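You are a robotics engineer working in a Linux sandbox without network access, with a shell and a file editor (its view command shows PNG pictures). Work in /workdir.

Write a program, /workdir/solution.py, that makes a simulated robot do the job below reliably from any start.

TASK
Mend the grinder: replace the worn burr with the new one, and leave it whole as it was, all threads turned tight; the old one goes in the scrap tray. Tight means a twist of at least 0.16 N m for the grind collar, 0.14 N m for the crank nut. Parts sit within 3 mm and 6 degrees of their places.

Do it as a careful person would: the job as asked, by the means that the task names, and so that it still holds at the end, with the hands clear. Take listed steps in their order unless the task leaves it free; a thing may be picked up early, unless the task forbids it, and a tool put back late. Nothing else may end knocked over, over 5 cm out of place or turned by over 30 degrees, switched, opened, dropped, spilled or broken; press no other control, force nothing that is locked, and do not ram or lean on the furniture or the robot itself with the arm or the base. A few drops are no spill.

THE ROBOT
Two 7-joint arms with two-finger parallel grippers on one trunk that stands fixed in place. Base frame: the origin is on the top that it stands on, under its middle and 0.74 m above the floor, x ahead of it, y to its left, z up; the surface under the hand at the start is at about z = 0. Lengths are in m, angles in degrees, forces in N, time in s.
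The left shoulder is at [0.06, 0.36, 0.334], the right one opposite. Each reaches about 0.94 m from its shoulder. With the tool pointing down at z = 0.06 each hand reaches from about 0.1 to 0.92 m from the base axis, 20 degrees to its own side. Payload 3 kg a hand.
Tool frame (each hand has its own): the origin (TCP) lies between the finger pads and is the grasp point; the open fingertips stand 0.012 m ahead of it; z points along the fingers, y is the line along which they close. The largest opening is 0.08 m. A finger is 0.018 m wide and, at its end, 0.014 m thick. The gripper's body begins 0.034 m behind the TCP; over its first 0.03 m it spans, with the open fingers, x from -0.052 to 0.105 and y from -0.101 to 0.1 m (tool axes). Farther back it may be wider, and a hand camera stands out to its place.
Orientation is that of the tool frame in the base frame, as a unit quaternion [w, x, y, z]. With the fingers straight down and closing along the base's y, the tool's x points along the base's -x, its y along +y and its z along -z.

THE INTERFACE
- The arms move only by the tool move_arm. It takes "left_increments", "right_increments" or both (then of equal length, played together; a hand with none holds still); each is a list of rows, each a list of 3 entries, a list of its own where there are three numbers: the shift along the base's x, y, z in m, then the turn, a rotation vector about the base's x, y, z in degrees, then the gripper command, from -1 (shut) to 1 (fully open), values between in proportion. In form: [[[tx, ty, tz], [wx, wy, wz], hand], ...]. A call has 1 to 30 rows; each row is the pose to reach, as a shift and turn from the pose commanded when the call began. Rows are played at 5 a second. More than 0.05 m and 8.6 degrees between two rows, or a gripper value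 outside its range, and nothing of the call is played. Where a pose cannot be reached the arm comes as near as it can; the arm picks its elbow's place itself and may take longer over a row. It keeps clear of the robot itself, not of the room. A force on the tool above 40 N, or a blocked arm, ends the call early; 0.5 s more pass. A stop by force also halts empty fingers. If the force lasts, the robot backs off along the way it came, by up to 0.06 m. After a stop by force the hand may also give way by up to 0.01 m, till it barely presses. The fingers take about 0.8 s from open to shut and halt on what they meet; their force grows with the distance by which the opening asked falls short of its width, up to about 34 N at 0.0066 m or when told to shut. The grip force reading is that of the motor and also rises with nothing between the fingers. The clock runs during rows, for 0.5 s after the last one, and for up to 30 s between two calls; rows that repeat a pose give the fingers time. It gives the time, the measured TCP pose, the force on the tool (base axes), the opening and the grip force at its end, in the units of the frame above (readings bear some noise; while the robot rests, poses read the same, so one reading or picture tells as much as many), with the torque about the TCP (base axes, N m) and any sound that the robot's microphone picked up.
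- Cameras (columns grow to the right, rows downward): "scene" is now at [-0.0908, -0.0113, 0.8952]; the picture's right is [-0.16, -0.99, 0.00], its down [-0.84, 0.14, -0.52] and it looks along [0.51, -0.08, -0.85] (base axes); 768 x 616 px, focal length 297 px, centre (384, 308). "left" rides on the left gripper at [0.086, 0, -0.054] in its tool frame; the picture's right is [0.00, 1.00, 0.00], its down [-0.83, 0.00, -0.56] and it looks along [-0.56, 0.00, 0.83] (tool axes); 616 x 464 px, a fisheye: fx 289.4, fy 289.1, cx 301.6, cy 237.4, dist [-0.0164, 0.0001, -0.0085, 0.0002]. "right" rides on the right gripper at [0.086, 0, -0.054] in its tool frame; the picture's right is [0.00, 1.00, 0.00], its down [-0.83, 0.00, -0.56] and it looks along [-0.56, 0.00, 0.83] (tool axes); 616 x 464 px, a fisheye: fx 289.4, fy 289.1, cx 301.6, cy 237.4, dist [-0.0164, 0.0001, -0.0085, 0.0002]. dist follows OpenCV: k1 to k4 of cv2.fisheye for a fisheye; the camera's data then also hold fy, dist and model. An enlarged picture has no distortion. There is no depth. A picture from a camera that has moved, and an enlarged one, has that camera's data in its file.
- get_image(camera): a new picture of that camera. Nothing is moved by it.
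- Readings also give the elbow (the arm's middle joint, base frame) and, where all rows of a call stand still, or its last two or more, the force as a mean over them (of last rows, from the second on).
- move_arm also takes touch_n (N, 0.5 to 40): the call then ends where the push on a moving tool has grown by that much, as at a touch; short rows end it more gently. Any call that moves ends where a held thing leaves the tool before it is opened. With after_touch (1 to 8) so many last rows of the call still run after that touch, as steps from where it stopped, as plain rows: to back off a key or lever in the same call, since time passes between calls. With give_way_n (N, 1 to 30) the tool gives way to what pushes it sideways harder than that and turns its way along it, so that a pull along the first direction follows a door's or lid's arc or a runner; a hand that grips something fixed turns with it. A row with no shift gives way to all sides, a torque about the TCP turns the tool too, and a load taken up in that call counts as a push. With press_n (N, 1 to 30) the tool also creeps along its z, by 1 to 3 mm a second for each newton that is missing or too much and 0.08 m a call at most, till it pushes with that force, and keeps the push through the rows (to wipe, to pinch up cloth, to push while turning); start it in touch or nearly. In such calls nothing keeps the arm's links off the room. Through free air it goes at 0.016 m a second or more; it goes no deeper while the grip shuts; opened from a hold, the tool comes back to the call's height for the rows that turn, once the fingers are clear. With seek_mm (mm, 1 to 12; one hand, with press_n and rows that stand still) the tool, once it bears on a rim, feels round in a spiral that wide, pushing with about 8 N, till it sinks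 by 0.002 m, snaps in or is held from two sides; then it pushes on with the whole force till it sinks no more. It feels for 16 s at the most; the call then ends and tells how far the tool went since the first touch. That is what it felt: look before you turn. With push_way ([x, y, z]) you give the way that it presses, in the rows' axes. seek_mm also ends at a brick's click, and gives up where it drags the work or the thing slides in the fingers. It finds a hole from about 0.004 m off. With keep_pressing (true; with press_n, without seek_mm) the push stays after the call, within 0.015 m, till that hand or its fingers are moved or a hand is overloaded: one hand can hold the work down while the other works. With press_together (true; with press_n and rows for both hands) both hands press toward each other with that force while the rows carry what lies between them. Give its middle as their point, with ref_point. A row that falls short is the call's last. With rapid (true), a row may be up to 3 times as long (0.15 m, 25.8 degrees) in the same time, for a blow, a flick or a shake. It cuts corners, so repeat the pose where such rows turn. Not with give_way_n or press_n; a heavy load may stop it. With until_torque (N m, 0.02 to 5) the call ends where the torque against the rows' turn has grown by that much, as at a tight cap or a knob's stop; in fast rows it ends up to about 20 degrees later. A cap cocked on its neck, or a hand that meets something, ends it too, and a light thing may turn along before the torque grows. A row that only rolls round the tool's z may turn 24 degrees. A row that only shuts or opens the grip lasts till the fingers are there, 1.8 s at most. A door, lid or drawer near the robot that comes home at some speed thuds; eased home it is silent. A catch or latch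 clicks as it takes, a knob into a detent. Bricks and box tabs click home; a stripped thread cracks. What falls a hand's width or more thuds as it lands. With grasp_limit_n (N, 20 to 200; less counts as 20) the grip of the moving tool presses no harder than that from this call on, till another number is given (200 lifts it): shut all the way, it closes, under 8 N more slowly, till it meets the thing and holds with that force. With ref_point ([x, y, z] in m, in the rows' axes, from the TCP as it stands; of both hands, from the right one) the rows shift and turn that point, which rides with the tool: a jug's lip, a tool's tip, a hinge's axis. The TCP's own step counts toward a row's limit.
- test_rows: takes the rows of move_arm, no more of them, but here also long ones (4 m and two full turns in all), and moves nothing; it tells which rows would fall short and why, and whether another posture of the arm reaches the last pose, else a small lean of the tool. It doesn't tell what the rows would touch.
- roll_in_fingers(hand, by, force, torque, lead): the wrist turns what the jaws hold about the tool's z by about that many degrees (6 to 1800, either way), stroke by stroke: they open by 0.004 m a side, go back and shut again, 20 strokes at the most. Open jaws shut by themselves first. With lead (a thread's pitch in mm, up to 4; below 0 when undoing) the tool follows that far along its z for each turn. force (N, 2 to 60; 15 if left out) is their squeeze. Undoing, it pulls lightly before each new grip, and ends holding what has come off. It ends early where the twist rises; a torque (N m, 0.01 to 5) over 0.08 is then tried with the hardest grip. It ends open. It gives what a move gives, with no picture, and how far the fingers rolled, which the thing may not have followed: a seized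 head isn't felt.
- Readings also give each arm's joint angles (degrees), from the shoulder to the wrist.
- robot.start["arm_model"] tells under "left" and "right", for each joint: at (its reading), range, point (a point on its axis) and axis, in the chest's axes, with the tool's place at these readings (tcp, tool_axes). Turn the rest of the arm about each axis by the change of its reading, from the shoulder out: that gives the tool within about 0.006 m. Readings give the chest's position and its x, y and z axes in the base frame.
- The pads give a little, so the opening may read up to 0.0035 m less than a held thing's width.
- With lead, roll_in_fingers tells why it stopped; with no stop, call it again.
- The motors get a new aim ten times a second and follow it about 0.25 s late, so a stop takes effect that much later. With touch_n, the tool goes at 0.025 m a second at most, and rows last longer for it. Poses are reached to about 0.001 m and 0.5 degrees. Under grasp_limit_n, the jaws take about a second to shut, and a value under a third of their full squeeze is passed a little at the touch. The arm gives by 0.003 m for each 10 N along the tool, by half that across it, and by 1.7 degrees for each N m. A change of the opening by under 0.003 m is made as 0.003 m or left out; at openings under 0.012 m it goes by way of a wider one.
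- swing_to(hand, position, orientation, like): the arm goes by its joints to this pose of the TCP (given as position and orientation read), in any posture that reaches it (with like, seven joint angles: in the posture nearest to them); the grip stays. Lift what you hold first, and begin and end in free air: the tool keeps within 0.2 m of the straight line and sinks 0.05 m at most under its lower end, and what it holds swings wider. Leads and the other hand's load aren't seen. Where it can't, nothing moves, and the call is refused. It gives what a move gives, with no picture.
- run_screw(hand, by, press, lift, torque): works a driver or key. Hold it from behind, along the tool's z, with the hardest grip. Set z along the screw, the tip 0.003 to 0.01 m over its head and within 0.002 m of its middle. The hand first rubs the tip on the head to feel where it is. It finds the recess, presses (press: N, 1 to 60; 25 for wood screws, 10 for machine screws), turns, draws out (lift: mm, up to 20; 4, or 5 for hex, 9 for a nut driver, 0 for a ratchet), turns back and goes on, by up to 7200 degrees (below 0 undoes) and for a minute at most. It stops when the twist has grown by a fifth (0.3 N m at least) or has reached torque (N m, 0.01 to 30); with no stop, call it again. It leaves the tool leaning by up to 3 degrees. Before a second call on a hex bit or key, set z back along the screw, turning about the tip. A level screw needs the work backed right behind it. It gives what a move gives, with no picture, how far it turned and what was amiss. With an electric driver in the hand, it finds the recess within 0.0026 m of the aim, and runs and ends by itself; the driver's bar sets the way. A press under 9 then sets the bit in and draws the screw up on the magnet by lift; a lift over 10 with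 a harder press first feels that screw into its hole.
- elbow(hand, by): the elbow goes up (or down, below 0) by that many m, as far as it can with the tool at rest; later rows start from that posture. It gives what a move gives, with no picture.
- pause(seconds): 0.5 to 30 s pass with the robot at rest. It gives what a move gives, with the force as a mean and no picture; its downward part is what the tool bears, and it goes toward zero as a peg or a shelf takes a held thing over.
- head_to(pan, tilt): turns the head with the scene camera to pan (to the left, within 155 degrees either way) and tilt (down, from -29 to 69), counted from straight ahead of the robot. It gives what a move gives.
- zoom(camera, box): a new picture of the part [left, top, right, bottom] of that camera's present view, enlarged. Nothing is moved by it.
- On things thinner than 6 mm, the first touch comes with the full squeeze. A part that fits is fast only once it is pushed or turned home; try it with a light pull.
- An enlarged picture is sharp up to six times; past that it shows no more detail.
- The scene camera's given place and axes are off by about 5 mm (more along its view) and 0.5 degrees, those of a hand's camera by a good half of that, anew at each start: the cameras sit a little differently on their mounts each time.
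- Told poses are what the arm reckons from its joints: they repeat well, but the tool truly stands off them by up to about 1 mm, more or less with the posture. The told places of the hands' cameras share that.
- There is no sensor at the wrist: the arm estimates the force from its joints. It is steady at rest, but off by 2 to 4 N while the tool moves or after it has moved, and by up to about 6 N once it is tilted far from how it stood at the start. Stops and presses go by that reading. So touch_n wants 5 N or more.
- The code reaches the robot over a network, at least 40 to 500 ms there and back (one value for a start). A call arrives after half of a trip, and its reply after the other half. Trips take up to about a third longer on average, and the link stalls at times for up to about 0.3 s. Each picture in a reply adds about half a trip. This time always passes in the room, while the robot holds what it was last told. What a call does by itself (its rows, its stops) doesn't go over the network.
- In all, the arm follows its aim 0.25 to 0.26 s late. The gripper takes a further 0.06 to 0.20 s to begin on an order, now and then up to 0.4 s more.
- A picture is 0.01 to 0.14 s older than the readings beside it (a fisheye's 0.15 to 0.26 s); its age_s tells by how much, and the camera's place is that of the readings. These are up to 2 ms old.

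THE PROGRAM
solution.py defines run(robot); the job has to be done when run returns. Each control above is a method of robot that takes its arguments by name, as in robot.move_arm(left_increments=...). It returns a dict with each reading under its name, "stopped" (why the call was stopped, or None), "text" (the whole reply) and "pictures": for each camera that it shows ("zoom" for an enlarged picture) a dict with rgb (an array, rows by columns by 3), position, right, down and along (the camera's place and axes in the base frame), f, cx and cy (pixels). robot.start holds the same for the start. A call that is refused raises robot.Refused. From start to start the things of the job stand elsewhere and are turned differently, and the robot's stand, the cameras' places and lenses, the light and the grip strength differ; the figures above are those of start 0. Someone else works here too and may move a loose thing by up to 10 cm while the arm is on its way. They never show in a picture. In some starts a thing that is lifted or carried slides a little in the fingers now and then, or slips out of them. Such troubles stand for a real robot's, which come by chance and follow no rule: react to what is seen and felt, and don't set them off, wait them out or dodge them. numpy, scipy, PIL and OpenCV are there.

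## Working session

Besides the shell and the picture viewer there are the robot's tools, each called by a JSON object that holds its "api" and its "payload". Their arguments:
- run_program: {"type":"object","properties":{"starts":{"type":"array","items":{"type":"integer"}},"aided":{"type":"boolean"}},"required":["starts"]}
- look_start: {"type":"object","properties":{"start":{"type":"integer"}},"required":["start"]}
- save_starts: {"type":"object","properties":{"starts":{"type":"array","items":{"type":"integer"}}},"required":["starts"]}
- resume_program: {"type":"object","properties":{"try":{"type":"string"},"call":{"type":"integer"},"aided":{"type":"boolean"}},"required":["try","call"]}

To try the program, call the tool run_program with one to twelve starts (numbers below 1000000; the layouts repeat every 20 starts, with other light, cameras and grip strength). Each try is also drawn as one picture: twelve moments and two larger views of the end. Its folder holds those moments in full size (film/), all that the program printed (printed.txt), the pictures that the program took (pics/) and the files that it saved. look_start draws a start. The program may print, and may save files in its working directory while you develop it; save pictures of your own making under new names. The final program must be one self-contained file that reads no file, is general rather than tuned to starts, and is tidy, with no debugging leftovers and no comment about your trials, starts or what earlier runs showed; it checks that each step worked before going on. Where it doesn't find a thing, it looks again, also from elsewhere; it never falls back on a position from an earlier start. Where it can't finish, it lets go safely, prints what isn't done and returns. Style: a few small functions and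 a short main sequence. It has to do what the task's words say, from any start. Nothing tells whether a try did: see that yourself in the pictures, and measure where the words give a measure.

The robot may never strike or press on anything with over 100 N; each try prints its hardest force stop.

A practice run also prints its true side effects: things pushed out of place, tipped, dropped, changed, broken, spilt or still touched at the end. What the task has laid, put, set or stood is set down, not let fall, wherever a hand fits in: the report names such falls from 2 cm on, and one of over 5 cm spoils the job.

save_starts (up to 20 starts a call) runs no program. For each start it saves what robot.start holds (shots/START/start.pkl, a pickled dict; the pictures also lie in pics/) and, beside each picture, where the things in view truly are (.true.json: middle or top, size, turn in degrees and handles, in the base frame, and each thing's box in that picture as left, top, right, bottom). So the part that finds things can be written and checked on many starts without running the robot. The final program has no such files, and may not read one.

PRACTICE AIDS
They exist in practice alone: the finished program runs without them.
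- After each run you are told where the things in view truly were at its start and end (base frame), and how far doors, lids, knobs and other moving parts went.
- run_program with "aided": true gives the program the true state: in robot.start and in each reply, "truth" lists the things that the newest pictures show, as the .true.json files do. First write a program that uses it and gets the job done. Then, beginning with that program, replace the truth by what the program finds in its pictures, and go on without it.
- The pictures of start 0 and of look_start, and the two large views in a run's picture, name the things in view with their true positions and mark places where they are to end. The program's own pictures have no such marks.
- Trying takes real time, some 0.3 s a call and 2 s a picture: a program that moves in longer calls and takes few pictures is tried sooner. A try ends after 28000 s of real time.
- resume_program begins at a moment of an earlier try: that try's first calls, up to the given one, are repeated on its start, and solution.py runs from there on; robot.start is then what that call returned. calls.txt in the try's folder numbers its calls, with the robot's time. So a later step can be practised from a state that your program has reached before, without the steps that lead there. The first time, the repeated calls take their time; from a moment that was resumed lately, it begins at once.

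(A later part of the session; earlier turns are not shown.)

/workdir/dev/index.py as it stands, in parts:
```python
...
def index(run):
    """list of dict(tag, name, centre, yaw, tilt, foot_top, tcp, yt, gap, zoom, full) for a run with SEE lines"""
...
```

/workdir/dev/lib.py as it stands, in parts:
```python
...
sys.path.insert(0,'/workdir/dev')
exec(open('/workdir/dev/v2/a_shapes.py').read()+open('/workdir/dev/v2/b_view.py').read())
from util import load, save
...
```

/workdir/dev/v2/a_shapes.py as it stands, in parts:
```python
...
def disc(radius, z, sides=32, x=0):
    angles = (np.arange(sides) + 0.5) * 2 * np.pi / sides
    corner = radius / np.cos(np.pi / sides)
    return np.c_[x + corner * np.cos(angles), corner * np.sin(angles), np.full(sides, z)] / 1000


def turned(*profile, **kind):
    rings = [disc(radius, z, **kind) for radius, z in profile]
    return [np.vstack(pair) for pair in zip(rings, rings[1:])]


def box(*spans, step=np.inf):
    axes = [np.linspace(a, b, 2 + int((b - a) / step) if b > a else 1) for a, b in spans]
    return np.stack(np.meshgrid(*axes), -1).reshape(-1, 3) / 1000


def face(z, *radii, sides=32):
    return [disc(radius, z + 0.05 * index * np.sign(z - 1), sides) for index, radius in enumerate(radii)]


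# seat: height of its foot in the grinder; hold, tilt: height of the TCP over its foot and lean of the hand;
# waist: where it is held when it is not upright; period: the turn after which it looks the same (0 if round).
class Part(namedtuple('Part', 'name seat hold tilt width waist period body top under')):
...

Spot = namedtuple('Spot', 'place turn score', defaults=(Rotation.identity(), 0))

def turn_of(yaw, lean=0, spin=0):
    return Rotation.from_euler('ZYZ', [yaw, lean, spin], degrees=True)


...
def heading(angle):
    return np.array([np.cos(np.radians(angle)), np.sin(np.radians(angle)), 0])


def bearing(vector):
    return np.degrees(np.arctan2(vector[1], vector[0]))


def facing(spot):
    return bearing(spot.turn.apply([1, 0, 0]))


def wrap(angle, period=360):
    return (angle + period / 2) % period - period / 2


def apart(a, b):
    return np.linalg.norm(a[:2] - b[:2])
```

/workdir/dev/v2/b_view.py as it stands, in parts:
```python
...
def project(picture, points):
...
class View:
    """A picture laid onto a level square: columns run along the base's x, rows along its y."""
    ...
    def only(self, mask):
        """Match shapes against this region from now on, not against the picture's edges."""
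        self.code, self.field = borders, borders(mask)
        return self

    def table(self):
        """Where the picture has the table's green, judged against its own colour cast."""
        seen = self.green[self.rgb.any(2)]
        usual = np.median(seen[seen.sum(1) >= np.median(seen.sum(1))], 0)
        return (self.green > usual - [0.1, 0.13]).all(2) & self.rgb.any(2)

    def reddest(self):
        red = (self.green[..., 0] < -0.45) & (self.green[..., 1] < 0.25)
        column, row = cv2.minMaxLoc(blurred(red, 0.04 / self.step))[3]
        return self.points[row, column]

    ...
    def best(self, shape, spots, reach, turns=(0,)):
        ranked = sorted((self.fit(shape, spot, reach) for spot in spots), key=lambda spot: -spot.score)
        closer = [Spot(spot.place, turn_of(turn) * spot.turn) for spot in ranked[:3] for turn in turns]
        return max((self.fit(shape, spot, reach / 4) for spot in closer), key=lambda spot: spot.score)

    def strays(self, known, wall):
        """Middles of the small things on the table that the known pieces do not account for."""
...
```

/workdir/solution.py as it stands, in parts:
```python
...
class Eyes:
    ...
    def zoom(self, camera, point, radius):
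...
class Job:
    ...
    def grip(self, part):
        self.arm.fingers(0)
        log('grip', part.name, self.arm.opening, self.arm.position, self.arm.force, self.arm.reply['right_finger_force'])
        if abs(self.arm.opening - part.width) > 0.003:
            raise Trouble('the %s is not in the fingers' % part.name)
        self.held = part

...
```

```bash
cd /workdir; for f in runs/020_start*/log.txt runs/019_start*/printed.txt; do grep -h -E "push [0-9]|heard.*snap" $f | awk '{ if ($2=="push") printf "%s:%s/%s ", $3, $6, $NF; else printf "SNAP "}' | tr -d ']' ; echo ; done | grep . ; for s in 14 15 16 17 18 19 22 23 27 29 30 33; do tail -n 3 runs/020_start$s/printed.txt | cut -c1-150 | tr '\n' ' '; echo; done
```

```text
1:-0.0496/10.3 2:-0.0491/15.8 3:-0.0487/21.9 SNAP 4:-0.0492/24.8 
1:0.1428/6.9 2:0.1427/13.5 3:0.1426/20.1 SNAP 4:0.1414/23.5 
1:0.1426/ 2:0.1425/14.9 3:0.1424/21.5 SNAP 4:0.1417/26.3 
1:-0.0498/7.8 2:-0.0496/ 3:-0.0496/22.9 SNAP 4:-0.05/29.5 
1:-0.0504/6.7 2:-0.0503/ 3:-0.0502/19.2 4:-0.0501/25.3 SNAP 5:-0.0505/ 
1:0.1423/6.4 2:0.1422/12.4 SNAP 3:0.1413/ 
1:-0.1005/4.2 2:-0.1004/10.8 3:-0.1004/17.7 SNAP 4:-0.1007/22.9 
1:-0.0516/9.7 2:-0.0514/ 3:-0.0511/22.4 SNAP 4:-0.0514/27.8 
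1:-0.0998/4.6 2:-0.0997/10.7 3:-0.0996/17.1 SNAP 4:-0.1002/ 
1:-0.0503/11.6 2:-0.0502/18.2 3:-0.0501/25.6 SNAP 4:-0.0502/30.8 
TROUBLE the arm did not get to [ 0.6   -0.14   0.262 42.166 45.   ] 
TROUBLE the arm did not get to [ 5.6000e-01 -4.0000e-02  2.6200e-01  1.2619e+01  4.5000e+01] 
TROUBLE the arm did not get to [ 0.42   0.08   0.242 70.711  0.   ] 
TROUBLE the new burr does not go in 
TROUBLE the arm did not get to [ 3.20000e-01 -5.00000e-02  3.14000e-01  1.13493e+02  4.50000e+01] 
TROUBLE the arm did not get to [ 0.6   -0.14   0.25  42.166 45.   ] 
TROUBLE the new burr cannot be reached 
TROUBLE the arm did not get to [ 0.6   -0.14   0.258 42.166 45.   ] 
TROUBLE the new burr cannot be reached 
DONE 
DONE 
TROUBLE the arm did not get to [ 0.58  -0.08   0.243 28.301 45.   ] 
```

```bash
cd /workdir; python - <<'E'
import re
s=open('dev/v2/a_shapes.py').read()
a=s.index('# seat: height'); b=s.index("Spot = namedtuple")
s=s[:a]+'''class Part(namedtuple('Part', 'name seat hold tilt width waist period rests body top under')):
    """seat: height of its foot in the grinder. hold, tilt, width: its usual grip, the TCP that far over its foot.
    waist: where it is held otherwise. period: the turn after which it looks the same (0 if it is round).
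    rests: the ways (lean, spin) it can lie on the table. body, top, under: its shape and its two faces."""
    __hash__, __eq__ = object.__hash__, object.__eq__


ANY_WAY = [(0, 0), (90, 0), (180, 0)]
NUT = Part('crank nut', 0.181, 0.0155, 0, 0.024, (0, 0, 0.015), 0, ANY_WAY,
           turned((12, 0), (12, 15.5)), face(15.5, 12, 3.8), face(0, 12, 3.8))
CRANK = Part('crank', 0.168, 0.0165, 45, 0.0235, (0.077, 0, 0.036), 360, [(0, 0), (90, 90), (90, -90)],
             turned((12, 0), (12, 13), sides=12) + [box((12, 82), (-6, 6), (2, 10))]
             + turned((6, 10), (11, 32), (11, 40), (7, 46), x=77),
             [box((11, 82), (-6, 6), (10, 10)), disc(12, 13, 12), disc(6.8, 13.05, 6), disc(11, 36, x=77)], [])
COVER = Part('hopper cover', 0.145, 0.0235, 45, 0.057, (0, 0, 0.017), 0, ANY_WAY,
             turned((25, 0), (25, 7)) + turned((28.7, 7), (28.7, 18)), face(18, 28.7, 8.7), face(0, 25, 8.7))
HOPPER = Part('hopper', 0.110, 0.031, 45, 0.058, (0, 0, 0.031), 0, ANY_WAY,
              turned((19.5, 0), (19.5, 8), (29, 20), (29, 42)), face(42, 29, 26), face(0, 19.5, 17))
COLLAR = Part('grind collar', 0.084, 0.030, 45, 0.058, (0, 0, 0.028), 0, ANY_WAY,
              turned((28.7, 0), (28.7, 34)), face(34, 28.7, 20.5), face(0, 28.7, 25))
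RING = Part('grinding ring', 0.076, 0.035, 45, 0.042, (0, 0, 0.024), 0, ANY_WAY,
            turned((21, 0), (21, 30)), face(30, 21, 16.5), face(0, 21, 15))
WORN = Part('worn burr', 0.076, 0.088, 45, 0.016, (0, 0, 0.085), 60, [(0, 0), (93.5, 0)],
            turned((13.5, 0), (13, 8), (8, 30), (8, 92)) + turned((6, 92), (6, 104), sides=6),
            [disc(7.9, 92)] + face(104, 6, 3.9, sides=6), [])
NEW = WORN._replace(name='new burr')
STACK = [NUT, CRANK, COVER, HOPPER, COLLAR, RING]
POST_TOP = 0.1905

# The hand works a thread in strokes between the yaws low and high, by so many degrees a row.
Thread = namedtuple('Thread', 'pitch turns low high row torque')
THREADS = {NUT: Thread(0.001, 6, -20, 210, 23, 0.35), COLLAR: Thread(0.002, 3, 25, 140, 8, 0.6)}

# The things that stand round the parts: how each looks from afar, and the room that the hand leaves it.
GRINDER = [box((-55, 55), (-55, 55), (0, 76))] + turned((29, 84), (29, 163))
GRINDER_ROOM = ([box((-57, 57), (-57, 57), (0, 77)), box((-83, 83), (-15, 15), (0, 40)),
                 box((-15, 15), (-83, 83), (0, 40))] + turned((26, 76), (26, 96)) + turned((12, 96), (12, 195)))
TRAY = [box((-75, 75), (-60, 60), (0, 35)), box((-75, 75), (-60, 60), (35, 35))]
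TRAY_ROOM = ([box((-80, 80), (-65, 65), (-10, 0))] + [box((x, x + 10), (-65, 65), (0, 37)) for x in (-80, 70)]
             + [box((-80, 80), (y, y + 10), (0, 37)) for y in (-65, 55)])
LEAFLET = [np.vstack([box((-96, 96), (-210, 210), (0, 0)), box((0, 0), (-210, 210), (265, 265))])]
LEAFLET_ROOM = [np.vstack([box((-108, 108), (-222, 222), (0, 0)), box((-12, 12), (-222, 222), (277, 277))])]
SHOULDER = np.array([0.06, -0.36, 0])
ROBOT_FEET = turned((80, 0), (80, 30)) + [turned((110, 0), (110, 30))[0] + SHOULDER * [1, y, 1] for y in (1, -1)]

'''+s[b:]
s+='''

def upright(spot):
    return spot.turn.apply([0, 0, 1])[2] > 0.95


def bounds(shape, spot):
    points = np.vstack(placed(shape, spot))
    return points.min(0), points.max(0)


def solids(pieces):
    return [(piece.min(0), piece.max(0), ConvexHull(piece).equations) for piece in pieces]


def clearance(points, obstacles, least=0.03):
    """How far the points keep from the obstacles; distances over the given one are not told apart."""
    for low, high, planes in obstacles:
        near = points[((points > low - least) & (points < high + least)).all(1)]
        if len(near):
            least = min(least, (near @ planes[:, :3].T + planes[:, 3]).max(1).min())
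    return least
'''
open('dev/v2/a_shapes.py','w').write(s)
E
cat > dev/v2/c_arm.py <<'E'


# ---------------------------------------------------------------- the arm
# A pose is (x, y, z, yaw, tilt): the hand leans by tilt toward the heading yaw, and its fingers close level.

class Setback(Exception):
    """A move or a check has failed; the step can be tried again."""


HAND = np.vstack([box((-13, 13), (-101, 101), (-34, -34), step=12), box((-25, 25), (-101, 101), (-100, -55), step=17),
                  box((-52, -31), (-18, 18), (-88, -47), step=13), box((71, 107), (-22, 22), (-84, -57), step=15),
                  box((89, 89), (-22, 22), (-45, -45), step=12), box((-50, 50), (-50, 50), (-170, -100), step=18),
                  box((-65, 65), (-65, 65), (-290, -190), step=34)])
FINGER = box((-9, 9), (0, 18), (-34, 12), step=12)
YAWS = range(-80, 271, 10)
HOME = np.array([0.33, -0.5, 0.45, 0, 0])


def tool_turn(pose):
    return turn_of(pose[3], 180 + pose[4])


def hand_points(pose, gap):
    finger = FINGER + [0, gap / 2, 0]
    return tool_turn(pose).apply(np.vstack([HAND, finger, finger * [1, -1, 1]])) + pose[:3]


def at_height(pose, z):
    return np.r_[pose[:2], z, pose[3:]]


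def raised(pose, by):
    return at_height(pose, pose[2] + by)


def line(start, end, step=0.04, turn=8):
    count = max(1, np.linalg.norm((end - start)[:3]) / step, np.linalg.norm((end - start)[3:]) / turn)
    return list(np.linspace(start, end, int(np.ceil(count)) + 1)[1:])


def hand_yaw(angle):
    return 95 + wrap(angle - 95)


def strain(pose):
    """How ill a pose suits the right arm: too near the robot, too far out or twisted."""
    wrist = pose[:3] + 0.21 * np.sin(np.radians(pose[4])) * heading(pose[3])
    reach, stretch = apart(pose, SHOULDER), apart(wrist, SHOULDER)
    excess = (0.33 - reach, reach - 0.64, 0.35 - stretch, stretch - 0.74,
              0.24 - np.hypot(*wrist[:2]), 0.32 - apart(wrist, SHOULDER * [1, -1, 1]))
    return 4 * np.maximum(excess, 0).sum() + 0.0007 * abs(pose[3] - bearing(pose[:3] - SHOULDER) - 20)


class Arm:
    def __init__(self, robot, side):
        self.robot, self.side, self.gap = robot, side, 0.08
        self.read(robot.start)
        self.adopt()

    def read(self, reply):
        self.position, self.force, self.torque, quaternion, self.opening = (
            np.array(reply[f'{self.side}_{key}']) for key in ('position', 'force', 'torque', 'orientation', 'finger_gap'))
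        self.turn, self.text = Rotation.from_quat(np.roll(quaternion, -1)), reply['text']

    def adopt(self):
        """Count further moves from the measured pose."""
        axes = self.turn.as_matrix()
        yaw, tilt = hand_yaw(bearing([axes[1, 1], -axes[0, 1]])), bearing([-axes[2, 2], axes[2, 0]])
        self.pose, self.aim = np.r_[self.position, yaw, tilt], self.turn

    def rows(self, poses, gaps):
        return {self.side + '_increments': [
            [(pose[:3] - self.pose[:3]).tolist(), (tool_turn(pose) * self.aim.inv()).as_rotvec(degrees=True).tolist(),
             float(gap / 0.04 - 1)] for pose, gap in zip(poses, gaps)]}

    def reaches(self, poses):
        return self.robot.test_rows(**self.rows(poses, [self.gap] * len(poses)))['text'].startswith('every row')

    def play(self, poses, gaps=None, **options):
        """Go through the poses; True if a stop that the options ask for has ended them early."""
        gaps = gaps or [self.gap] * len(poses)
        for first in range(0, len(poses), 30):
            some, grips = poses[first:first + 30], gaps[first:first + 30]
            reply = self.robot.move_arm(**self.rows(some, grips), **options)
            self.read(reply)
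            self.pose, self.aim, self.gap = some[-1].copy(), tool_turn(some[-1]), grips[-1]
            stopped = reply['stopped'] or ''
            if 'changed by' in stopped:
                self.pose[2] = self.position[2]
                return True
            if stopped or np.linalg.norm(self.position - self.pose[:3]) > 0.015:
                self.adopt()
                if options and stopped and not any(word in stopped for word in ('left the tool', 'blocked', 'limit')):
                    return True
                raise Setback(stopped or 'the arm fell short')
        return False

    def move(self, pose, gap=None, step=0.04):
        poses = line(self.pose, pose, step)
        self.play(poses, None if gap is None else [gap] * len(poses))
        if np.linalg.norm(self.position - pose[:3]) > 0.004 or (self.turn * self.aim.inv()).magnitude() > 0.05:
            self.adopt()
            raise Setback('the arm fell short')

    def settle(self):
        """Come to rest and take out what is left of the error."""
        pose = self.pose
        self.read(self.robot.pause(seconds=0.5))
        self.adopt()
        self.play([pose] * 2)

    def feel(self, z, force=6, step=0.04):
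        """Go straight down to this height; True if something is touched on the way."""
        return self.play(line(self.pose, at_height(self.pose, z), step), touch_n=force)

    def fingers(self, gap):
        self.play([self.pose] * 2, [gap] * 2)


# ---------------------------------------------------------------- the hand camera

SEEN = 0.25


def camera_axes(picture):
    return np.array([picture['right'], picture['down'], picture['along']]).T


def match(picture, shape, spots, reach, step, turns=(0,)):
    """The best fit of the shape near one of the spots."""
    corners = np.vstack([bounds(shape, spot) for spot in spots])
    middle, size = (corners.min(0) + corners.max(0)) / 2, np.ptp(corners, axis=0)
    view = View(picture, middle, size[:2].max() / 2 + size[2] / 3 + reach + 0.01, step)
    return view.best(shape, spots, reach, turns)


def spun(spot, turns):
    return [Spot(spot.place, turn_of(turn) * spot.turn) for turn in turns]


class Eyes:
    def __init__(self, robot, arm):
        self.robot, self.arm = robot, arm
        self.mount = np.array([0, -0.0411, -0.093])  # from the TCP to the camera, in the camera's axes

    def placed(self, picture):
        return dict(picture, position=picture['tcp'] + camera_axes(picture) @ self.mount)

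    def picture(self, centre, half):
        """A picture of the level square round this point, enlarged if the square is small."""
        reply = self.robot.get_image(camera='right')
        picture = self.placed(dict(reply['pictures']['right'], tcp=self.arm.position))
        pixels = project(picture, centre + half * box((-1000, 1000), (-1000, 1000), (0, 0)))
        size = max(np.ptp(pixels, axis=0).max(), 104)
        if size > 400:
            return picture
        corner = np.clip((pixels.min(0) + pixels.max(0) - size) / 2, 0, np.array(picture['rgb'].shape[1::-1]) - size)
        reply = self.robot.zoom(camera='right', box=[int(value) for value in (*corner, *(corner + size))])
        return self.placed(dict(reply['pictures']['zoom'], tcp=self.arm.position))

    def calibrate(self, pictures, nut):
        """Correct the camera's mount until all these pictures agree on the nut's place, and return that place."""
        for reach, step in (0.015, 0.0003), (0.004, 0.0002):
            terms, misses = [], []
            for picture in map(self.placed, pictures):
                seen = match(picture, NUT.top, [Spot(nut)], reach, step)
                if seen.score > SEEN:
                    ray = bounds(NUT.top, seen)[1][2] * np.eye(3)[2] + seen.place * [1, 1, 0] - picture['position']
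                    across = np.eye(3) - np.outer(ray, ray) / (ray @ ray)
                    terms.append(across @ np.c_[camera_axes(picture), -np.eye(3)[:, :2]])
                    misses.append(across @ (nut - seen.place))
            if len(terms) < len(pictures) - 1:
                raise Setback('the crank nut is not where the grinder seemed to be')
            change = np.linalg.lstsq(np.vstack(terms), np.hstack(misses), rcond=None)[0]
            self.mount, nut = self.mount + change[:3], nut + [*change[3:], 0]
        if abs(np.vstack(terms) @ change - np.hstack(misses)).max() > 0.002:
            raise Setback('the pictures of the crank nut do not agree')
        return nut

    def find(self, part, spot, reach, swing=15):
        """Measure where a part lies that is known to be within reach and swing of this spot."""
        shape = part.top if upright(spot) else part.body + part.top + part.under
        low, high = bounds(shape, spot)
        picture = self.picture((low + high) / 2, (high - low)[:2].max() * (0.5 + swing / 180) + reach + 0.005)
        step = max(0.00015, (high - low).max() / (130 if upright(spot) and part is not CRANK else 300))
        if upright(spot) and not part.period:
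            return match(picture, shape, [spot], reach, step)
        return match(picture, shape, spun(spot, range(-swing, swing + 1, 3)), reach, step, np.arange(-2, 2.1, 0.5))

    def recognise(self, part, rests, point):
        """The likeliest way for the part to lie, if it is what covers this point of the table."""
        picture, found = self.picture(point, 0.09), []
        for lean, spin in rests:
            spots = []
            for yaw in range(0, 360, 10) if lean % 180 or part is CRANK else [0]:
                turn = turn_of(yaw, lean, spin)
                low, high = bounds(part.body, Spot(np.zeros(3), turn))
                middle = point + (picture['position'] - point) * (high - low)[2] / 2 / picture['position'][2]
                spots.append(Spot(middle - (low + high) / 2, turn))
            turns = range(-6, 7, 2) if len(spots) > 1 else [0]
            found.append(match(picture, part.body + part.top + part.under, spots, 0.03, 0.0006, turns))
        return max(found, key=lambda spot: spot.score)
E
cat > dev/v2/d_job.py <<'E'


# ---------------------------------------------------------------- the job

def read_scene(picture):
    """The wall's x and the spots of grinder, tray and leaflet in a picture of the head camera."""
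    view = View(picture, np.array([0.8, 0.15, 0]), 0.25, 0.004)
    green = np.median(view.green[..., 0], 0)
    wall = view.points[0, 2 + (green[:-4] - green[4:]).argmax(), 0]
    view = View(picture, np.array([wall - 0.57, -0.1, 0]), 0.55, 0.003)
    tray = view.best(TRAY, spun(Spot(view.reddest()), range(0, 180, 10)), 0.05, range(-4, 5, 2))
    view.only(~view.table())

    def anywhere(shape, nearest, yaws):
        places = [p for p in box((nearest, 650), (-450, 350), (0, 0), step=130) if apart(p, tray.place) > 0.08]
        return view.best(shape, [spot for p in places for spot in spun(Spot(p), yaws)], 0.08, range(-6, 7, 2))
    return wall, anywhere(GRINDER, 250, range(0, 90, 15)), tray, anywhere(LEAFLET, 400, range(-48, 49, 6))


def open_gap(part):
    return min(0.08, part.width + 0.02)


class Job:
    def __init__(self, robot):
        self.robot, self.arm = robot, Arm(robot, 'right')
        self.eyes = Eyes(robot, self.arm)
        self.wall = self.axis = self.tray = self.crank_yaw = None
        self.fixtures = []      # pieces of what never moves
        self.spots = {}         # where each part is, unless it is held or lost
        self.held = self.grip = None    # the part in the hand and its spot in the tool's frame
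        self.lost_at = None     # where a search begins
        self.upset = False      # whether the part of this step may have toppled

    # ------------------------------------------------------------ getting about

    def seat(self, part):
        return Spot(self.axis + [0, 0, part.seat], turn_of(self.crank_yaw))

    def over_post(self, place):
        return apart(place, self.axis) < 0.01

    def carried(self, pose):
        return Spot(pose[:3] + tool_turn(pose).apply(self.grip.place), tool_turn(pose) * self.grip.turn)

    def pieces(self, but=None):
        parts = [piece for part, spot in self.spots.items() if part is not but for piece in placed(part.body, spot)]
        return self.fixtures + placed(TRAY_ROOM, self.tray) + parts

    def obstacles(self, but=None):
        return solids(self.pieces(but) + [box((-15, 300), (-1500, 1500), (-100, 1500)) + [self.wall, 0, 0]])

    def clear(self, poses, gap, obstacles, margin):
        for pose in poses:
            load = placed(self.held.body, self.carried(pose)) if self.held else []
            if clearance(np.vstack([hand_points(pose, gap), *load]), obstacles) < margin:
                return False
        return True

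    def route(self, goal):
        """Up, across at the lowest free height, and down; None if there is no free height."""
        start, obstacles = self.arm.pose, self.obstacles()
        for margin in 0.012, 0.002:
            for z in max(start[2], goal[2]) + np.arange(0, 0.35, 0.02):
                first, last = at_height(start, z), at_height(goal, z)
                for via in [], [np.r_[first[:3], last[3:]]], [np.r_[last[:3], first[3:]]]:
                    corners = [first, *via, last]
                    poses = [pose for leg in zip(corners, corners[1:]) for pose in line(*leg, 0.015)]
                    if self.clear(poses[::-1], self.arm.gap, obstacles, margin):
                        return [*corners, goal]

    def travel(self, goal, gap=None):
        route = self.route(goal)
        if not route:
            raise Setback('there is no free way')
        for pose in route:
            if abs(pose - self.arm.pose).max() > 0.002:
                self.arm.move(pose, gap)
        self.arm.settle()

    def choose(self, options, gap, margins, but=None):
        """The cheapest of these (cost, pose) that the hand can get down to, with a wide margin if there is one."""
        obstacles = self.obstacles(but)
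        poses = [pose for _, pose in sorted(options, key=lambda option: option[0] + strain(option[1]))]
        for margin in margins:
            free = (pose for pose in poses
                    if self.clear((raised(pose, by) for by in np.arange(0, 0.2, 0.02)), gap, obstacles, margin))
            for _, pose in zip(range(25), free):
                route = self.route(raised(pose, 0.05))
                if route and self.arm.reaches([*route, pose]):
                    return pose
        raise Setback('the hand cannot get there')

    # ------------------------------------------------------------ finding things

    def survey(self):
        """Find the wall, grinder, tray and leaflet with the head camera, then the grinder's axis with the hand's."""
        left = Arm(self.robot, 'left')
        left.read(self.robot.pause(seconds=0.5))
        left.adopt()
        left.move(HOME * [1, -1, 1, 1, 1])
        for pan, shift in (0, 0), (-15, 0.1), (15, -0.1):
            self.arm.move(at_height(self.arm.pose, HOME[2]))
            self.arm.move(HOME + [shift, 0, 0, 0, 0])
            self.robot.head_to(pan=pan, tilt=60)
            self.wall, grinder, self.tray, leaflet = read_scene(self.robot.get_image(camera='scene')['pictures']['scene'])
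            if grinder.score > 0.6 and self.tray.score > 0.35 and leaflet.score > 0.25:
                break
        else:
            raise Setback('the grinder, the tray or the leaflet is not to be seen')
        self.fixtures = ROBOT_FEET + placed(LEAFLET_ROOM, leaflet)
        nut, pictures = grinder.place + [0, 0, NUT.seat], []
        for view in (0.24, -20, 0), (0.25, 20, 45), (0.25, 90, 45), (0.26, 90, 0), (0.24, 150, 45), (0.24, 200, 0):
            self.travel(np.r_[nut[:2], view])
            pictures.append(self.eyes.picture(nut + [0, 0, NUT.hold], 0.05))
            if len(pictures) == 1:
                nut = match(pictures[0], NUT.top, [Spot(nut)], 0.035, 0.0004).place
        self.axis = self.eyes.calibrate(pictures, nut) * [1, 1, 0]
        shift = self.axis - grinder.place
        self.wall, self.tray = self.wall + shift[0], Spot(self.tray.place + shift, self.tray.turn)
        self.fixtures = (ROBOT_FEET + placed(LEAFLET_ROOM, Spot(leaflet.place + shift, leaflet.turn))
                         + placed(GRINDER_ROOM, Spot(self.axis, grinder.turn)))
        self.crank_yaw = 0
        self.crank_yaw = facing(self.inspect(CRANK, 180))
        self.spots, self.lost_at = {part: self.seat(part) for part in STACK + [WORN]}, self.axis

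    def inspect(self, part, swing):
        """Look at a part in the grinder, from another side if need be."""
        for yaw in 90, 40, 140:
            self.travel(np.r_[self.axis[:2], 0.245, yaw, 45])
            spot = self.eyes.find(part, self.seat(part), 0.003, swing)
            if spot.score > SEEN:
                return spot
        raise Setback(f'the {part.name} is not to be seen in the grinder')

    def guesses(self, part):
        """Where the part was left, then the likeliest thing on the table from one vantage point after another."""
        if part in self.spots:
            self.lost_at = self.spots[part].place
            yield self.spots[part]
            del self.spots[part]
        around = [self.axis + 0.2 * heading(angle) for angle in range(0, 360, 60)]
        for vantage in [self.lost_at] + sorted(around, key=lambda place: apart(place, self.lost_at)):
            options = [(4 * apart(place, vantage), np.r_[place[:2], 0.37, yaw, 20])
                       for place in vantage + box((-150, 150), (-150, 150), (0, 0), step=50) for yaw in YAWS[::3]]
            self.travel(self.choose(options, 0.08, [0.02]))
            below = self.arm.position * [1, 1, 0] - 0.06 * heading(self.arm.pose[3])
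            view = View(self.eyes.picture(below, 0.3), below, 0.3, 0.0015)
            hand = placed([FINGER + [0, y, 0] for y in (-0.058, 0, 0.04)], Spot(self.arm.position, self.arm.turn))
            points = sorted(view.strays(self.pieces() + hand, self.wall), key=lambda point: apart(point, self.lost_at))
            rests = part.rests if self.upset else part.rests[:1]
            found = [self.eyes.recognise(part, rests, point) for point in points[:5]]
            if found and max(spot.score for spot in found) > SEEN:
                yield max(found, key=lambda spot: spot.score)
                self.spots.pop(part, None)

    def locate(self, part):
        """Look at a loose part from close above until it is seen to be where it was thought to be."""
        for spot in self.guesses(part):
            for _ in range(4):
                self.spots[part] = spot
                low, high = bounds(part.body, spot)
                middle = spot.place if upright(spot) else (low + high) / 2
                yaws = hand_yaw(facing(spot) + 180) if part is CRANK and upright(spot) else None
                options = [(2 * by + (45 - tilt) / 200 + (0 if yaws is None else abs(yaw - yaws) / 200),
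                            np.r_[middle[:2], high[2] + by, yaw, tilt])
                           for by in (0.045, 0.1, 0.2) for tilt in (45, 25, 0) for yaw in YAWS]
                self.travel(self.choose(options, open_gap(part), [0.012]), open_gap(part))
                seen = self.eyes.find(part, spot, 0.02, 30 if part.period == 60 else 15)
                if seen.score < SEEN:
                    break
                if apart(seen.place, spot.place) < 0.005:
                    self.spots[part] = seen
                    return
                spot = seen
        raise Setback(f'the {part.name} is not to be found')

    def locate_tray(self):
        for _ in range(4):
            options = [(0, np.r_[self.tray.place[:2], 0.22, yaw, 45]) for yaw in YAWS]
            self.travel(self.choose(options, self.arm.gap, [0.012]))
            view = View(self.eyes.picture(self.tray.place, 0.25), self.tray.place, 0.25, 0.0015)
            spots = spun(self.tray, range(-40, 41, 5)) + spun(Spot(view.reddest()), range(0, 180, 10))
            before, self.tray = self.tray, view.best(TRAY, spots, 0.05, range(-3, 4))
            if self.tray.score > SEEN and apart(before.place, self.tray.place) < 0.02:
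                return
        raise Setback('the tray is not to be found')

    # ------------------------------------------------------------ taking and putting

    def grasp(self, part):
        """The usual grip if there is room for it, else one by which the part can be stood up or moved."""
        spot = self.spots[part]
        yaws = [hand_yaw(facing(spot) + 180)] if part is CRANK else YAWS
        usual = [np.r_[spot.place + [0, 0, part.hold], yaw, part.tilt] for yaw in yaws if upright(spot)]
        if self.over_post(spot.place):
            return min(usual, key=lambda pose: abs(pose[3] - 90)), True
        options = [(0, pose) for pose in usual]
        up, point = spot.turn.apply([0, 0, 1]), spot.place + spot.turn.apply(part.waist)
        standing = abs(up[2]) > 0.95
        point[2] = part.waist[2] if standing else max(point[2], 0.0155)
        for yaw in YAWS if standing else hand_yaw(bearing(up) + np.array([0, 180])):
            lean = bearing([up[2], up @ heading(yaw)])
            for tilt in range(-45, 56, 5):
                pose = np.r_[point, yaw, tilt]
                if hand_points(pose, 0)[:, 2].min() > 0.0005 and (standing or tilt * lean >= 0):
                    options.append((0.5 + abs(wrap(tilt - lean - 10)) / 100, pose))
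        pose = self.choose(options, open_gap(part), [0.012, 0.003], but=part)
        return pose, any(pose is option for option in usual)

    def close_on(self, part, pose):
        """Come down on the part and grip it."""
        arm = self.arm
        self.travel(at_height(pose, 0.225) if self.over_post(pose) and pose[2] < 0.18 else raised(pose, 0.05),
                    open_gap(part))
        if arm.feel(pose[2], 10):
            raise Setback(f'the hand met something over the {part.name}')
        arm.fingers(0)
        spot = self.spots.pop(part)
        self.held, self.lost_at = part, spot.place
        self.grip = Spot(tool_turn(pose).inv().apply(spot.place - pose[:3]), tool_turn(pose).inv() * spot.turn)
        if not self.holding():
            self.held = None
            raise Setback(f'the {part.name} is not between the fingers')

    def holding(self):
        return abs(self.arm.opening - self.held.width) < 0.003

    def lift(self):
        """Raise the held part off the table, or free of the grinder."""
        arm, part = self.arm, self.held
        if not self.over_post(arm.pose):
            return arm.move(raised(arm.pose, 0.05))
        if part in THREADS:
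            self.unscrew(part, THREADS[part])
        arm.play(line(arm.pose, raised(arm.pose, 0.012), 0.004), [0] * 3)
        arm.move(at_height(arm.pose, max(arm.pose[2], POST_TOP + 0.018 + part.hold)), step=0.03)

    def take(self, part):
        """Get the part into its usual grip from wherever it is, putting it down in between if that takes more."""
        for _ in range(6):
            if part not in self.spots or not self.over_post(self.spots[part].place):
                self.locate(part)
            pose, usual = self.grasp(part)
            self.close_on(part, pose)
            self.lift()
            if usual:
                return
            self.park()
            self.upset = True
        raise Setback(f'the {part.name} cannot be stood up')

    def landing(self):
        """The TCP's height and tilt for setting the held part down: upright if the hand can lean that far."""
        up, options = self.grip.turn.apply([0, 0, 1]), []
        for tilt in range(-45, 71):
            pose = np.array([0, 0, 0, 0, tilt])
            part, hand = -bounds(self.held.body, self.carried(pose))[0][2], -hand_points(pose, 0)[:, 2].min()
            lean = abs(wrap(tilt - bearing([-up[2], up[0]])))
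            options.append((abs(wrap(lean, 90)) + lean / 7.5 + 3000 * max(0, hand - part), max(part, hand), tilt))
        return min(options)[1:]

    def set_down(self, pose):
        arm, part = self.arm, self.held
        self.travel(raised(pose, 0.05))
        arm.move(raised(pose, 0.02))
        for _ in range(2):
            if arm.position[2] > pose[2] + 0.002:
                arm.feel(pose[2] - 0.012, step=0.002)
        self.let_go(self.carried(pose))

    def let_go(self, spot):
        arm, part = self.arm, self.held
        if not self.holding():
            raise Setback(f'the {part.name} has slipped')
        arm.fingers(open_gap(part))
        self.held, self.lost_at = None, spot.place * [1, 1, 0]
        if spot.turn.apply([0, 0, 1])[2] > 0.999:
            self.spots[part] = spot
        arm.move(at_height(arm.pose, max(arm.pose[2] + 0.05, 0.225 if self.over_post(arm.pose) else 0)), step=0.03)

    def park(self):
        """Set the held part down on a free patch of the table near the grinder."""
        part, obstacles, options = self.held, self.obstacles(), []
        z, tilt = self.landing()
        twist = facing(self.carried(np.array([0, 0, 0, 0, tilt])))
        for place in box((100, 620), (-400, 300), (0, 0), step=20):
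            room = clearance(place[None], obstacles, 0.11) - part.width / 2
            for turn in range(-60, 121, 20) if room > 0.045 else []:
                cost = apart(place, self.axis) - min(room, 0.07)
                cost += abs(wrap(turn + twist + 160)) / 400 if part is CRANK else 0
                options.append((cost, np.r_[place[:2], z, bearing(place - SHOULDER) + turn, tilt]))
        self.set_down(self.choose(options, open_gap(part), [0.025, 0.01]))

    # ------------------------------------------------------------ threads and fits

    def regrip(self, part, z, yaw):
        """Let go of a threaded part, swing the hand back and grip it again."""
        pose = np.r_[self.axis[:2], z, yaw, part.tilt]
        poses = [self.arm.pose, *line(self.arm.pose, pose, turn=THREADS[part].row), pose, pose]
        self.arm.play(poses, [part.width + 0.012] * (len(poses) - 1) + [part.width - 0.008])

    def unscrew(self, part, thread):
        """Undo the part stroke by stroke, until it follows a light pull."""
        arm, z, stroke = self.arm, self.arm.position[2], []
        for _ in range(int((thread.turns + 2) * 360 / (thread.high - thread.low))):
            arm.play(stroke + [at_height(stroke[-1] if stroke else arm.pose, z + 0.003)] * 2)
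            if arm.position[2] > z + 0.002:
                return
            self.regrip(part, z, thread.low)
            z += thread.pitch * (thread.high - thread.low) / 360
            stroke = line(arm.pose, np.r_[self.axis[:2], z, thread.high, part.tilt], turn=thread.row)
        raise Setback(f'the {part.name} does not come off')

    def twist(self, part):
        """Turn a little further and measure the torque that the part bears, from the change as the fingers open."""
        arm = self.arm
        arm.play([arm.pose - [0, 0, 0, 6, 0]] * 4)
        loaded = arm.torque[2]
        arm.play([arm.pose] * 4, [part.width + 0.012] * 4)
        return loaded - arm.torque[2]

    def tighten(self, part, thread):
        """Screw the part down stroke by stroke, until it has had its turns and bears more than the torque asked."""
        arm, z, left = self.arm, self.arm.position[2] - 0.001, thread.turns * 360
        for _ in range(40):
            start = arm.pose[3]
            end = np.r_[self.axis[:2], z - thread.pitch * (start - thread.low) / 360, thread.low, part.tilt]
            row = thread.row if left > 400 else min(thread.row, 10)
            stopped = arm.play(line(arm.pose, end, turn=row), until_torque=thread.torque)
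            left -= start - arm.pose[3]
            z = max(z - thread.pitch * (start - arm.pose[3]) / 360, part.seat + part.hold)
            if (stopped or left < 0) and self.twist(part) > 0.25 and left < 300:
                return arm.fingers(part.width - 0.008)
            if left < -720:
                break
            self.regrip(part, z, thread.high)
        raise Setback(f'the {part.name} does not get tight')

    def insert(self, part):
        """Lower the part over the post by touch, feeling round for the way in where it bears on a rim."""
        arm = self.arm
        home = part.seat + part.hold + (0.006 if part in THREADS else 0.001 if part is HOPPER else 0)
        for attempt in range(4):
            if attempt == 1:
                arm.play([raised(arm.pose, -0.003)] * 2)
                arm.play([at_height(arm.pose, arm.position[2] + 0.001)])
            elif attempt:
                arm.play([arm.pose] * 4, press_n=8, seek_mm=4, push_way=[0, 0, -1])
                arm.adopt()
            arm.feel(home - 0.004)
            if arm.position[2] < home + 0.002:
                return
        raise Setback(f'the {part.name} does not go in')

    def snap_in(self):
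        arm = self.arm
        while arm.force[2] < 34 and arm.pose[2] > HOPPER.seat + HOPPER.hold - 0.014:
            arm.play([raised(arm.pose, -0.0015)] * 2)
            if 'snap' in arm.text:
                return arm.play([at_height(arm.pose, arm.position[2])])
        raise Setback('the hopper does not snap in')

    def align(self, part):
        """Turn a seated part until it faces the way that the crank did at the start."""
        for _ in range(4):
            self.spots[part] = Spot(self.seat(part).place, self.inspect(part, 30).turn)
            error = wrap(self.crank_yaw - facing(self.spots[part]), part.period)
            if abs(error) < 2.5:
                return
            self.close_on(part, self.grasp(part)[0])
            self.arm.move(self.arm.pose + [0, 0, 0, error, 0])
            self.let_go(self.seat(part))

    # ------------------------------------------------------------ the steps

    def remove(self, part):
        self.take(part)
        self.park()

    def scrap(self, part):
        self.take(part)
        self.locate_tray()
        options = [(0, np.r_[self.tray.place[:2], part.hold + 0.004, yaw, part.tilt]) for yaw in YAWS]
        self.set_down(self.choose(options, open_gap(part), [0.012, 0.003]))
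        self.locate(part)
        if apart(self.spots[part].place, self.tray.place) > 0.06:
            raise Setback(f'the {part.name} is not in the tray')

    def mount(self, part):
        self.take(part)
        yaw = THREADS[part].high if part in THREADS else 90
        pose = np.r_[self.axis[:2], POST_TOP + 0.018 + part.hold, yaw, part.tilt]
        if part.period:
            pose[3] += wrap(self.crank_yaw - facing(self.carried(pose)), part.period)
        self.travel(pose)
        self.insert(part)
        if part in THREADS:
            self.tighten(part, THREADS[part])
        if part is HOPPER:
            self.snap_in()
        self.let_go(self.seat(part))
        if part.period:
            self.align(part)

    def withdraw(self):
        self.travel(HOME, 0.08)

    def free_hand(self):
        """After a setback: put down what the hand still holds, or note that it has lost it."""
        arm, part = self.arm, self.held
        arm.read(self.robot.pause(seconds=2))
        if part and self.holding():
            self.lift()
            return self.park()
        if part:
            self.held, self.lost_at = None, arm.position * [1, 1, 0]
            if self.over_post(arm.pose):
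                self.spots[part] = self.seat(part)
        if part or arm.gap < 0.02:
            arm.fingers(max(open_gap(part or NUT), min(0.08, arm.opening + 0.01)))
        arm.move(at_height(arm.pose, max(arm.pose[2], 0.25)), step=0.03)

    def manages(self, step, *parts):
        """Do a step, beginning it anew after each setback; False if it keeps failing."""
        for attempt in range(6):
            self.upset = attempt > 0
            try:
                if attempt or self.held:
                    self.free_hand()
                step(*parts)
                return True
            except (Setback, self.robot.Refused) as setback:
                print('Setback:', setback)
        return False


def run(robot):
    job = Job(robot)
    steps = [('find the grinder', job.survey), ('find the new burr', job.locate, NEW),
             *((f'take off the {part.name}', job.remove, part) for part in STACK),
             ('put the worn burr in the tray', job.scrap, WORN),
             *((f'fit the {part.name}', job.mount, part) for part in [NEW] + STACK[::-1])]
    while steps and job.manages(*steps[0][1:]):
        del steps[0]
    job.manages(job.withdraw)
    print('Not done: ' + ', '.join(step[0] for step in steps) if steps else 'The grinder is mended.')
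E
cat > dev/v2/z_dev.py <<'E'


# ================================================================ dev only
import functools, time as _time, traceback
LOG = open('log.txt', 'w')
NOW = [0.0, 0, 0]
TRUTH = {}
NAMES = {'crank': 'grinder crank', 'hopper': 'copper hopper'}
def log(*a):
    with np.printoptions(precision=4, suppress=True, linewidth=250):
        print('%6.1f c%d' % (NOW[0], NOW[1]), *a, file=LOG, flush=True)

def show(v):
    if isinstance(v, Part): return v.name
    if isinstance(v, Spot): return 'Spot(%s ypr%s %.2f)' % (np.round(v.place * 1000, 1), np.round([facing(v), np.degrees(np.arccos(np.clip(v.turn.apply([0, 0, 1])[2], -1, 1))), bearing(v.turn.apply([0, 0, 1]))], 1), v.score)
    if isinstance(v, np.ndarray) and v.size < 7: return str(np.round(v, 4).tolist())
    if isinstance(v, (tuple,)) and not hasattr(v, '_fields'): return '(' + ' '.join(map(show, v)) + ')'
    if isinstance(v, (int, float, bool, np.floating)): return '%.4g' % v
    return '' if v is None else '.'

class Proxy:
    def __init__(self, robot): self.r, self.start, self.Refused = robot, robot.start, robot.Refused
    def __getattr__(self, name):
        def call(**kw):
            NOW[1] += 1
            r = getattr(self.r, name)(**kw)
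            NOW[0] = r.get('time', NOW[0]); NOW[2] += len(r.get('pictures') or {})
            for t in r.get('truth', []): TRUTH[t['name']] = t
            opts = {k: v for k, v in kw.items() if not k.endswith('increments')}
            extra = [l for l in r['text'].split('\n') if l.startswith(('heard', 'the right', 'row'))]
            if name == 'move_arm' and (opts or extra or r['stopped']):
                log('     move', opts, (r['stopped'] or '')[:75], [e[:110] for e in extra], np.array(r['right_position']), np.array(r['right_force']), 'Tz', r['right_torque'][2], 'gap', r['right_finger_gap'])
            if name == 'test_rows' and not r['text'].startswith('every'): log('     test', r['text'][:130].replace('\n', ' '))
            if name in ('get_image', 'zoom'):
                p = list(r['pictures'].values())[0]
                log('     pic', NOW[2], name, 'tcp', np.array(JOB[0].arm.position), 'now', np.array(r.get('right_position', [])), 'mount', JOB[0].eyes.mount)
            return r
        return call

def traced(owner, name, before=False):
    f = getattr(owner, name) if isinstance(owner, type) else owner[name]
    @functools.wraps(f)
    def g(*a, **k):
        args = ' '.join(show(x) for x in a if show(x) != '.')
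        if before: log('>>', name, args)
        t0 = _time.process_time()
        try: out = f(*a, **k)
        except Setback as e:
            log('!!', name, args, e, JOB[0].arm.position, JOB[0].arm.pose[3:]); raise
        if not before:
            part = next((x for x in a if isinstance(x, Part)), None)
            t = part and TRUTH.get(NAMES.get(part.name, part.name))
            log('  ', name, args, '->', show(out), '[%.1fs]' % (_time.process_time() - t0), 'TRUE %s' % [t['centre'], t['yaw'], t['tilt'], t['foot_top_z']] if t and name in ('find', 'recognise') else '')
        return out
    if isinstance(owner, type): setattr(owner, name, g)
    else: owner[name] = g

for n in 'survey remove scrap mount withdraw free_hand locate locate_tray align park insert tighten unscrew close_on'.split(): traced(Job, n, True)
for n in 'choose twist landing'.split(): traced(Job, n)
for n in 'find recognise calibrate'.split(): traced(Eyes, n)
traced(globals(), 'read_scene')
JOB = [None]
_init = Job.__init__
def _remember(self, robot): JOB[0] = self; _init(self, robot)
Job.__init__ = _remember
_run = run
def run(robot):
    try: _run(Proxy(robot))
    except Exception: log(traceback.format_exc()); print(traceback.format_exc()[-400:])
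    log('END', TRUTH.get('mill scrap'), show(JOB[0].tray))
E
cat > dev/build.sh <<'E'
cd /workdir/dev/v2; cat a_shapes.py b_view.py c_arm.py d_job.py "$@" > /workdir/solution.py
E
sed -i "s#open('/workdir/dev/v2/a_shapes.py').read()+open('/workdir/dev/v2/b_view.py').read()#''.join(open('/workdir/dev/v2/'+f).read() for f in ('a_shapes.py','b_view.py','c_arm.py','d_job.py'))#" dev/lib.py
cat > dev/t13.py <<'E'
from lib import *
ims=[]
for s in (2,3,4,5,6,7,8,9,10,11,12,13):
    o,n=index(f'runs/019_start{s}')
    f=sorted(glob.glob(f'runs/019_start{s}/pics/*scene.png'))[1]
    T={x['name']:x for x in json.load(open(f'shots/{s}/pics/000_scene.true.json'))['things']}
    t0=time.time(); wall,g,tr,lf=read_scene(load(f))
    print(s,'%.3f'%wall,*['| %.2f %s %.0f'%(a.score,(a.place[:2]-T[n][k][:2])*1000,wrap(facing(a)-T[n]['yaw']-off,per)) for a,n,k,off,per in((g,'crank nut','centre',0,90),(tr,'mill scrap','top',0,180),(lf,'leaflet','centre',90,180))],'%.1fs'%(time.time()-t0))
E
python dev/t13.py
```

```text
2 0.798 | 0.83 [ 5.   -8.55] 0 | 0.64 [ 5.34 -8.87] 0 | 0.43 [13.5 -7.7] 0 2.2s
3 0.738 | 0.78 [-0.52 -5.4 ] 2 | 0.59 [-1.66 -6.82] 1 | 0.34 [  1.39 -10.11] 1 2.2s
4 0.794 | 0.76 [5.88 4.23] 0 | 0.64 [3.45 5.26] 0 | 0.48 [11.27  6.76] 0 2.3s
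5 0.794 | 0.78 [ 6.76 -1.91] 2 | 0.60 [ 6.31 -3.92] 0 | 0.32 [13.41 -0.39] 0 2.1s
6 0.758 | 0.78 [10.23  2.16] 2 | 0.70 [12.21  6.08] 0 | 0.49 [17.93  2.11] 1 2.1s
7 0.734 | 0.80 [1.22 2.16] 2 | 0.57 [-5.61 -2.76] 0 | 0.40 [7.38 2.99] 2 2.2s
8 0.834 | 0.80 [-1.39 -9.76] 0 | 0.61 [ -2.55 -13.76] 0 | 0.31 [  1.78 -13.68] -1 2.0s
9 0.798 | 0.83 [7.03 0.46] 0 | 0.60 [ 6.34 -0.84] 0 | 0.42 [14.83 -1.11] 0 2.1s
10 0.674 | 0.82 [-10.41   8.59] 0 | 0.65 [-13.74   9.24] 2 | 0.40 [-3.42 11.46] 0 2.1s
11 0.682 | 0.87 [-6.92  3.03] 0 | 0.61 [-7.58  2.26] 0 | 0.38 [-0.59  2.14] 0 2.2s
12 0.842 | 0.81 [ 3.84 16.16] 2 | 0.65 [ 3.45 14.24] 0 | 0.41 [11.26 20.17] -1 2.1s
13 0.758 | 0.84 [14.3  -0.17] 0 | 0.64 [14.29 -0.9 ] 0 | 0.37 [20.4  -3.55] 0 2.2s
```

```bash
cd /workdir
sh dev/build.sh z_dev.py; python -c "import ast;ast.parse(open('solution.py').read())"; wc -l solution.py
```

```text
955 solution.py
```

{"api": "run_program", "payload": {"starts": [40,41,42,43], "aided": true}}

```text
start 40: the program ran to its end; ended at 949 s after 494 calls; force stops 0; side effects: none; picture: runs/022_start40/film.png
truly, at the start (base frame, m): new burr middle [0.276, -0.24, 0.052], turned -50.0 degrees; hopper cover middle [0.37, -0.1, 0.155], turned -90.0 degrees; grinder crank middle [0.37, -0.138, 0.188], turned -90.0 degrees; grind collar middle [0.37, -0.1, 0.101], turned -90.0 degrees; copper hopper middle [0.37, -0.1, 0.131], turned -90.0 degrees; crank nut middle [0.37, -0.1, 0.189], turned -90.0 degrees; mill scrap top [0.287, 0.09, 0.004], turned -90.0 degrees; leaflet middle [0.593, -0.372, 0.133], turned -109.0 degrees
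truly, at the end (base frame, m): hopper cover middle [0.37, -0.1, 0.155], turned -80.0 degrees; grinder crank middle [0.371, -0.138, 0.188], turned -90.0 degrees; grind collar middle [0.37, -0.1, 0.101], turned -26.0 degrees; copper hopper middle [0.37, -0.1, 0.131], turned -79.0 degrees; crank nut middle [0.37, -0.1, 0.189], turned 30.0 degrees; worn burr middle [0.287, 0.088, 0.056], turned -120.0 degrees; mill scrap top [0.287, 0.09, 0.004], turned -90.0 degrees
Setback: the arm fell short
The grinder is mended.

start 41: the program ran to its end; ended at 849 s after 463 calls; force stops 0; side effects: none; picture: runs/022_start41/film.png
truly, at the start (base frame, m): new burr middle [0.223, -0.244, 0.052], turned 174.0 degrees; hopper cover middle [0.37, 0.0, 0.155], turned -90.0 degrees; grinder crank middle [0.37, -0.038, 0.188], turned -90.0 degrees; grind collar middle [0.37, 0.0, 0.101], turned -90.0 degrees; copper hopper middle [0.37, 0.0, 0.131], turned -90.0 degrees; crank nut middle [0.37, 0.0, 0.189], turned -90.0 degrees; mill scrap top [0.441, 0.25, 0.004], turned -62.0 degrees; scrap tray middle [0.441, 0.25, 0.018], turned -62.0 degrees; leaflet middle [0.609, -0.261, 0.133], turned -90.0 degrees
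truly, at the end (base frame, m): new burr middle [0.37, 0.0, 0.128], turned -150.0 degrees; hopper cover middle [0.37, 0.0, 0.155], turned -91.0 degrees; grinder crank middle [0.37, -0.038, 0.188], turned -91.0 degrees; grind collar middle [0.37, 0.0, 0.101], turned -13.0 degrees; copper hopper middle [0.37, 0.0, 0.131], turned -70.0 degrees; crank nut middle [0.37, 0.0, 0.189], turned 64.0 degrees; worn burr middle [0.442, 0.25, 0.056], turned 150.0 degrees; mill scrap top [0.441, 0.25, 0.004], turned -62.0 degrees
The grinder is mended.

start 42: the program ran to its end; ended at 922 s after 485 calls; force stops 0; side effects: none; picture: runs/022_start42/film.png
truly, at the start (base frame, m): new burr middle [0.392, -0.12, 0.052], turned 82.0 degrees; hopper cover middle [0.37, 0.0, 0.155], turned -90.0 degrees; grinder crank middle [0.37, -0.038, 0.188], turned -90.0 degrees; grind collar middle [0.37, 0.0, 0.101], turned -90.0 degrees; copper hopper middle [0.37, 0.0, 0.131], turned -90.0 degrees; crank nut middle [0.37, 0.0, 0.189], turned -90.0 degrees; worn burr middle [0.37, 0.0, 0.128], turned -90.0 degrees; mill scrap top [0.527, 0.251, 0.004], turned -78.0 degrees; leaflet middle [0.641, -0.284, 0.133], turned -96.0 degrees; scrap tray middle [0.527, 0.251, 0.018], turned -78.0 degrees
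truly, at the end (base frame, m): new burr middle [0.37, 0.0, 0.128], turned -150.0 degrees; hopper cover middle [0.371, 0.0, 0.155], turned -96.0 degrees; grinder crank middle [0.371, -0.038, 0.188], turned -90.0 degrees; grind collar middle [0.37, 0.0, 0.101], turned 118.0 degrees; copper hopper middle [0.37, 0.0, 0.131], turned -86.0 degrees; crank nut middle [0.37, 0.0, 0.189], turned 51.0 degrees; worn burr middle [0.528, 0.254, 0.056], turned -14.0 degrees; mill scrap top [0.527, 0.251, 0.004], turned -78.0 degrees
Setback: the arm fell short
The grinder is mended.

start 43: the program ran to its end; ended at 828 s after 470 calls; force stops 0; side effects: none; picture: runs/022_start43/film.png
truly, at the start (base frame, m): new burr middle [0.293, -0.278, 0.052], turned 117.0 degrees; hopper cover middle [0.32, -0.1, 0.155], turned -90.0 degrees; grinder crank middle [0.32, -0.138, 0.188], turned -90.0 degrees; grind collar middle [0.32, -0.1, 0.101], turned -90.0 degrees; copper hopper middle [0.32, -0.1, 0.131], turned -90.0 degrees; crank nut middle [0.32, -0.1, 0.189], turned -90.0 degrees; mill scrap top [0.402, 0.139, 0.004], turned -93.0 degrees; leaflet middle [0.511, -0.448, 0.133], turned -103.0 degrees; scrap tray middle [0.402, 0.139, 0.018], turned -93.0 degrees
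truly, at the end (base frame, m): new burr middle [0.32, -0.1, 0.128], turned 150.0 degrees; hopper cover middle [0.32, -0.1, 0.155], turned -85.0 degrees; grinder crank middle [0.32, -0.138, 0.188], turned -90.0 degrees; grind collar middle [0.32, -0.1, 0.101], turned 12.0 degrees; copper hopper middle [0.32, -0.1, 0.131], turned -85.0 degrees; crank nut middle [0.32, -0.1, 0.189], turned 35.0 degrees; worn burr middle [0.403, 0.139, 0.056], turned -90.0 degrees; mill scrap top [0.402, 0.139, 0.004], turned -93.0 degrees; leaflet middle [0.511, -0.448, 0.133], turned -103.0 degrees
The grinder is mended.
```

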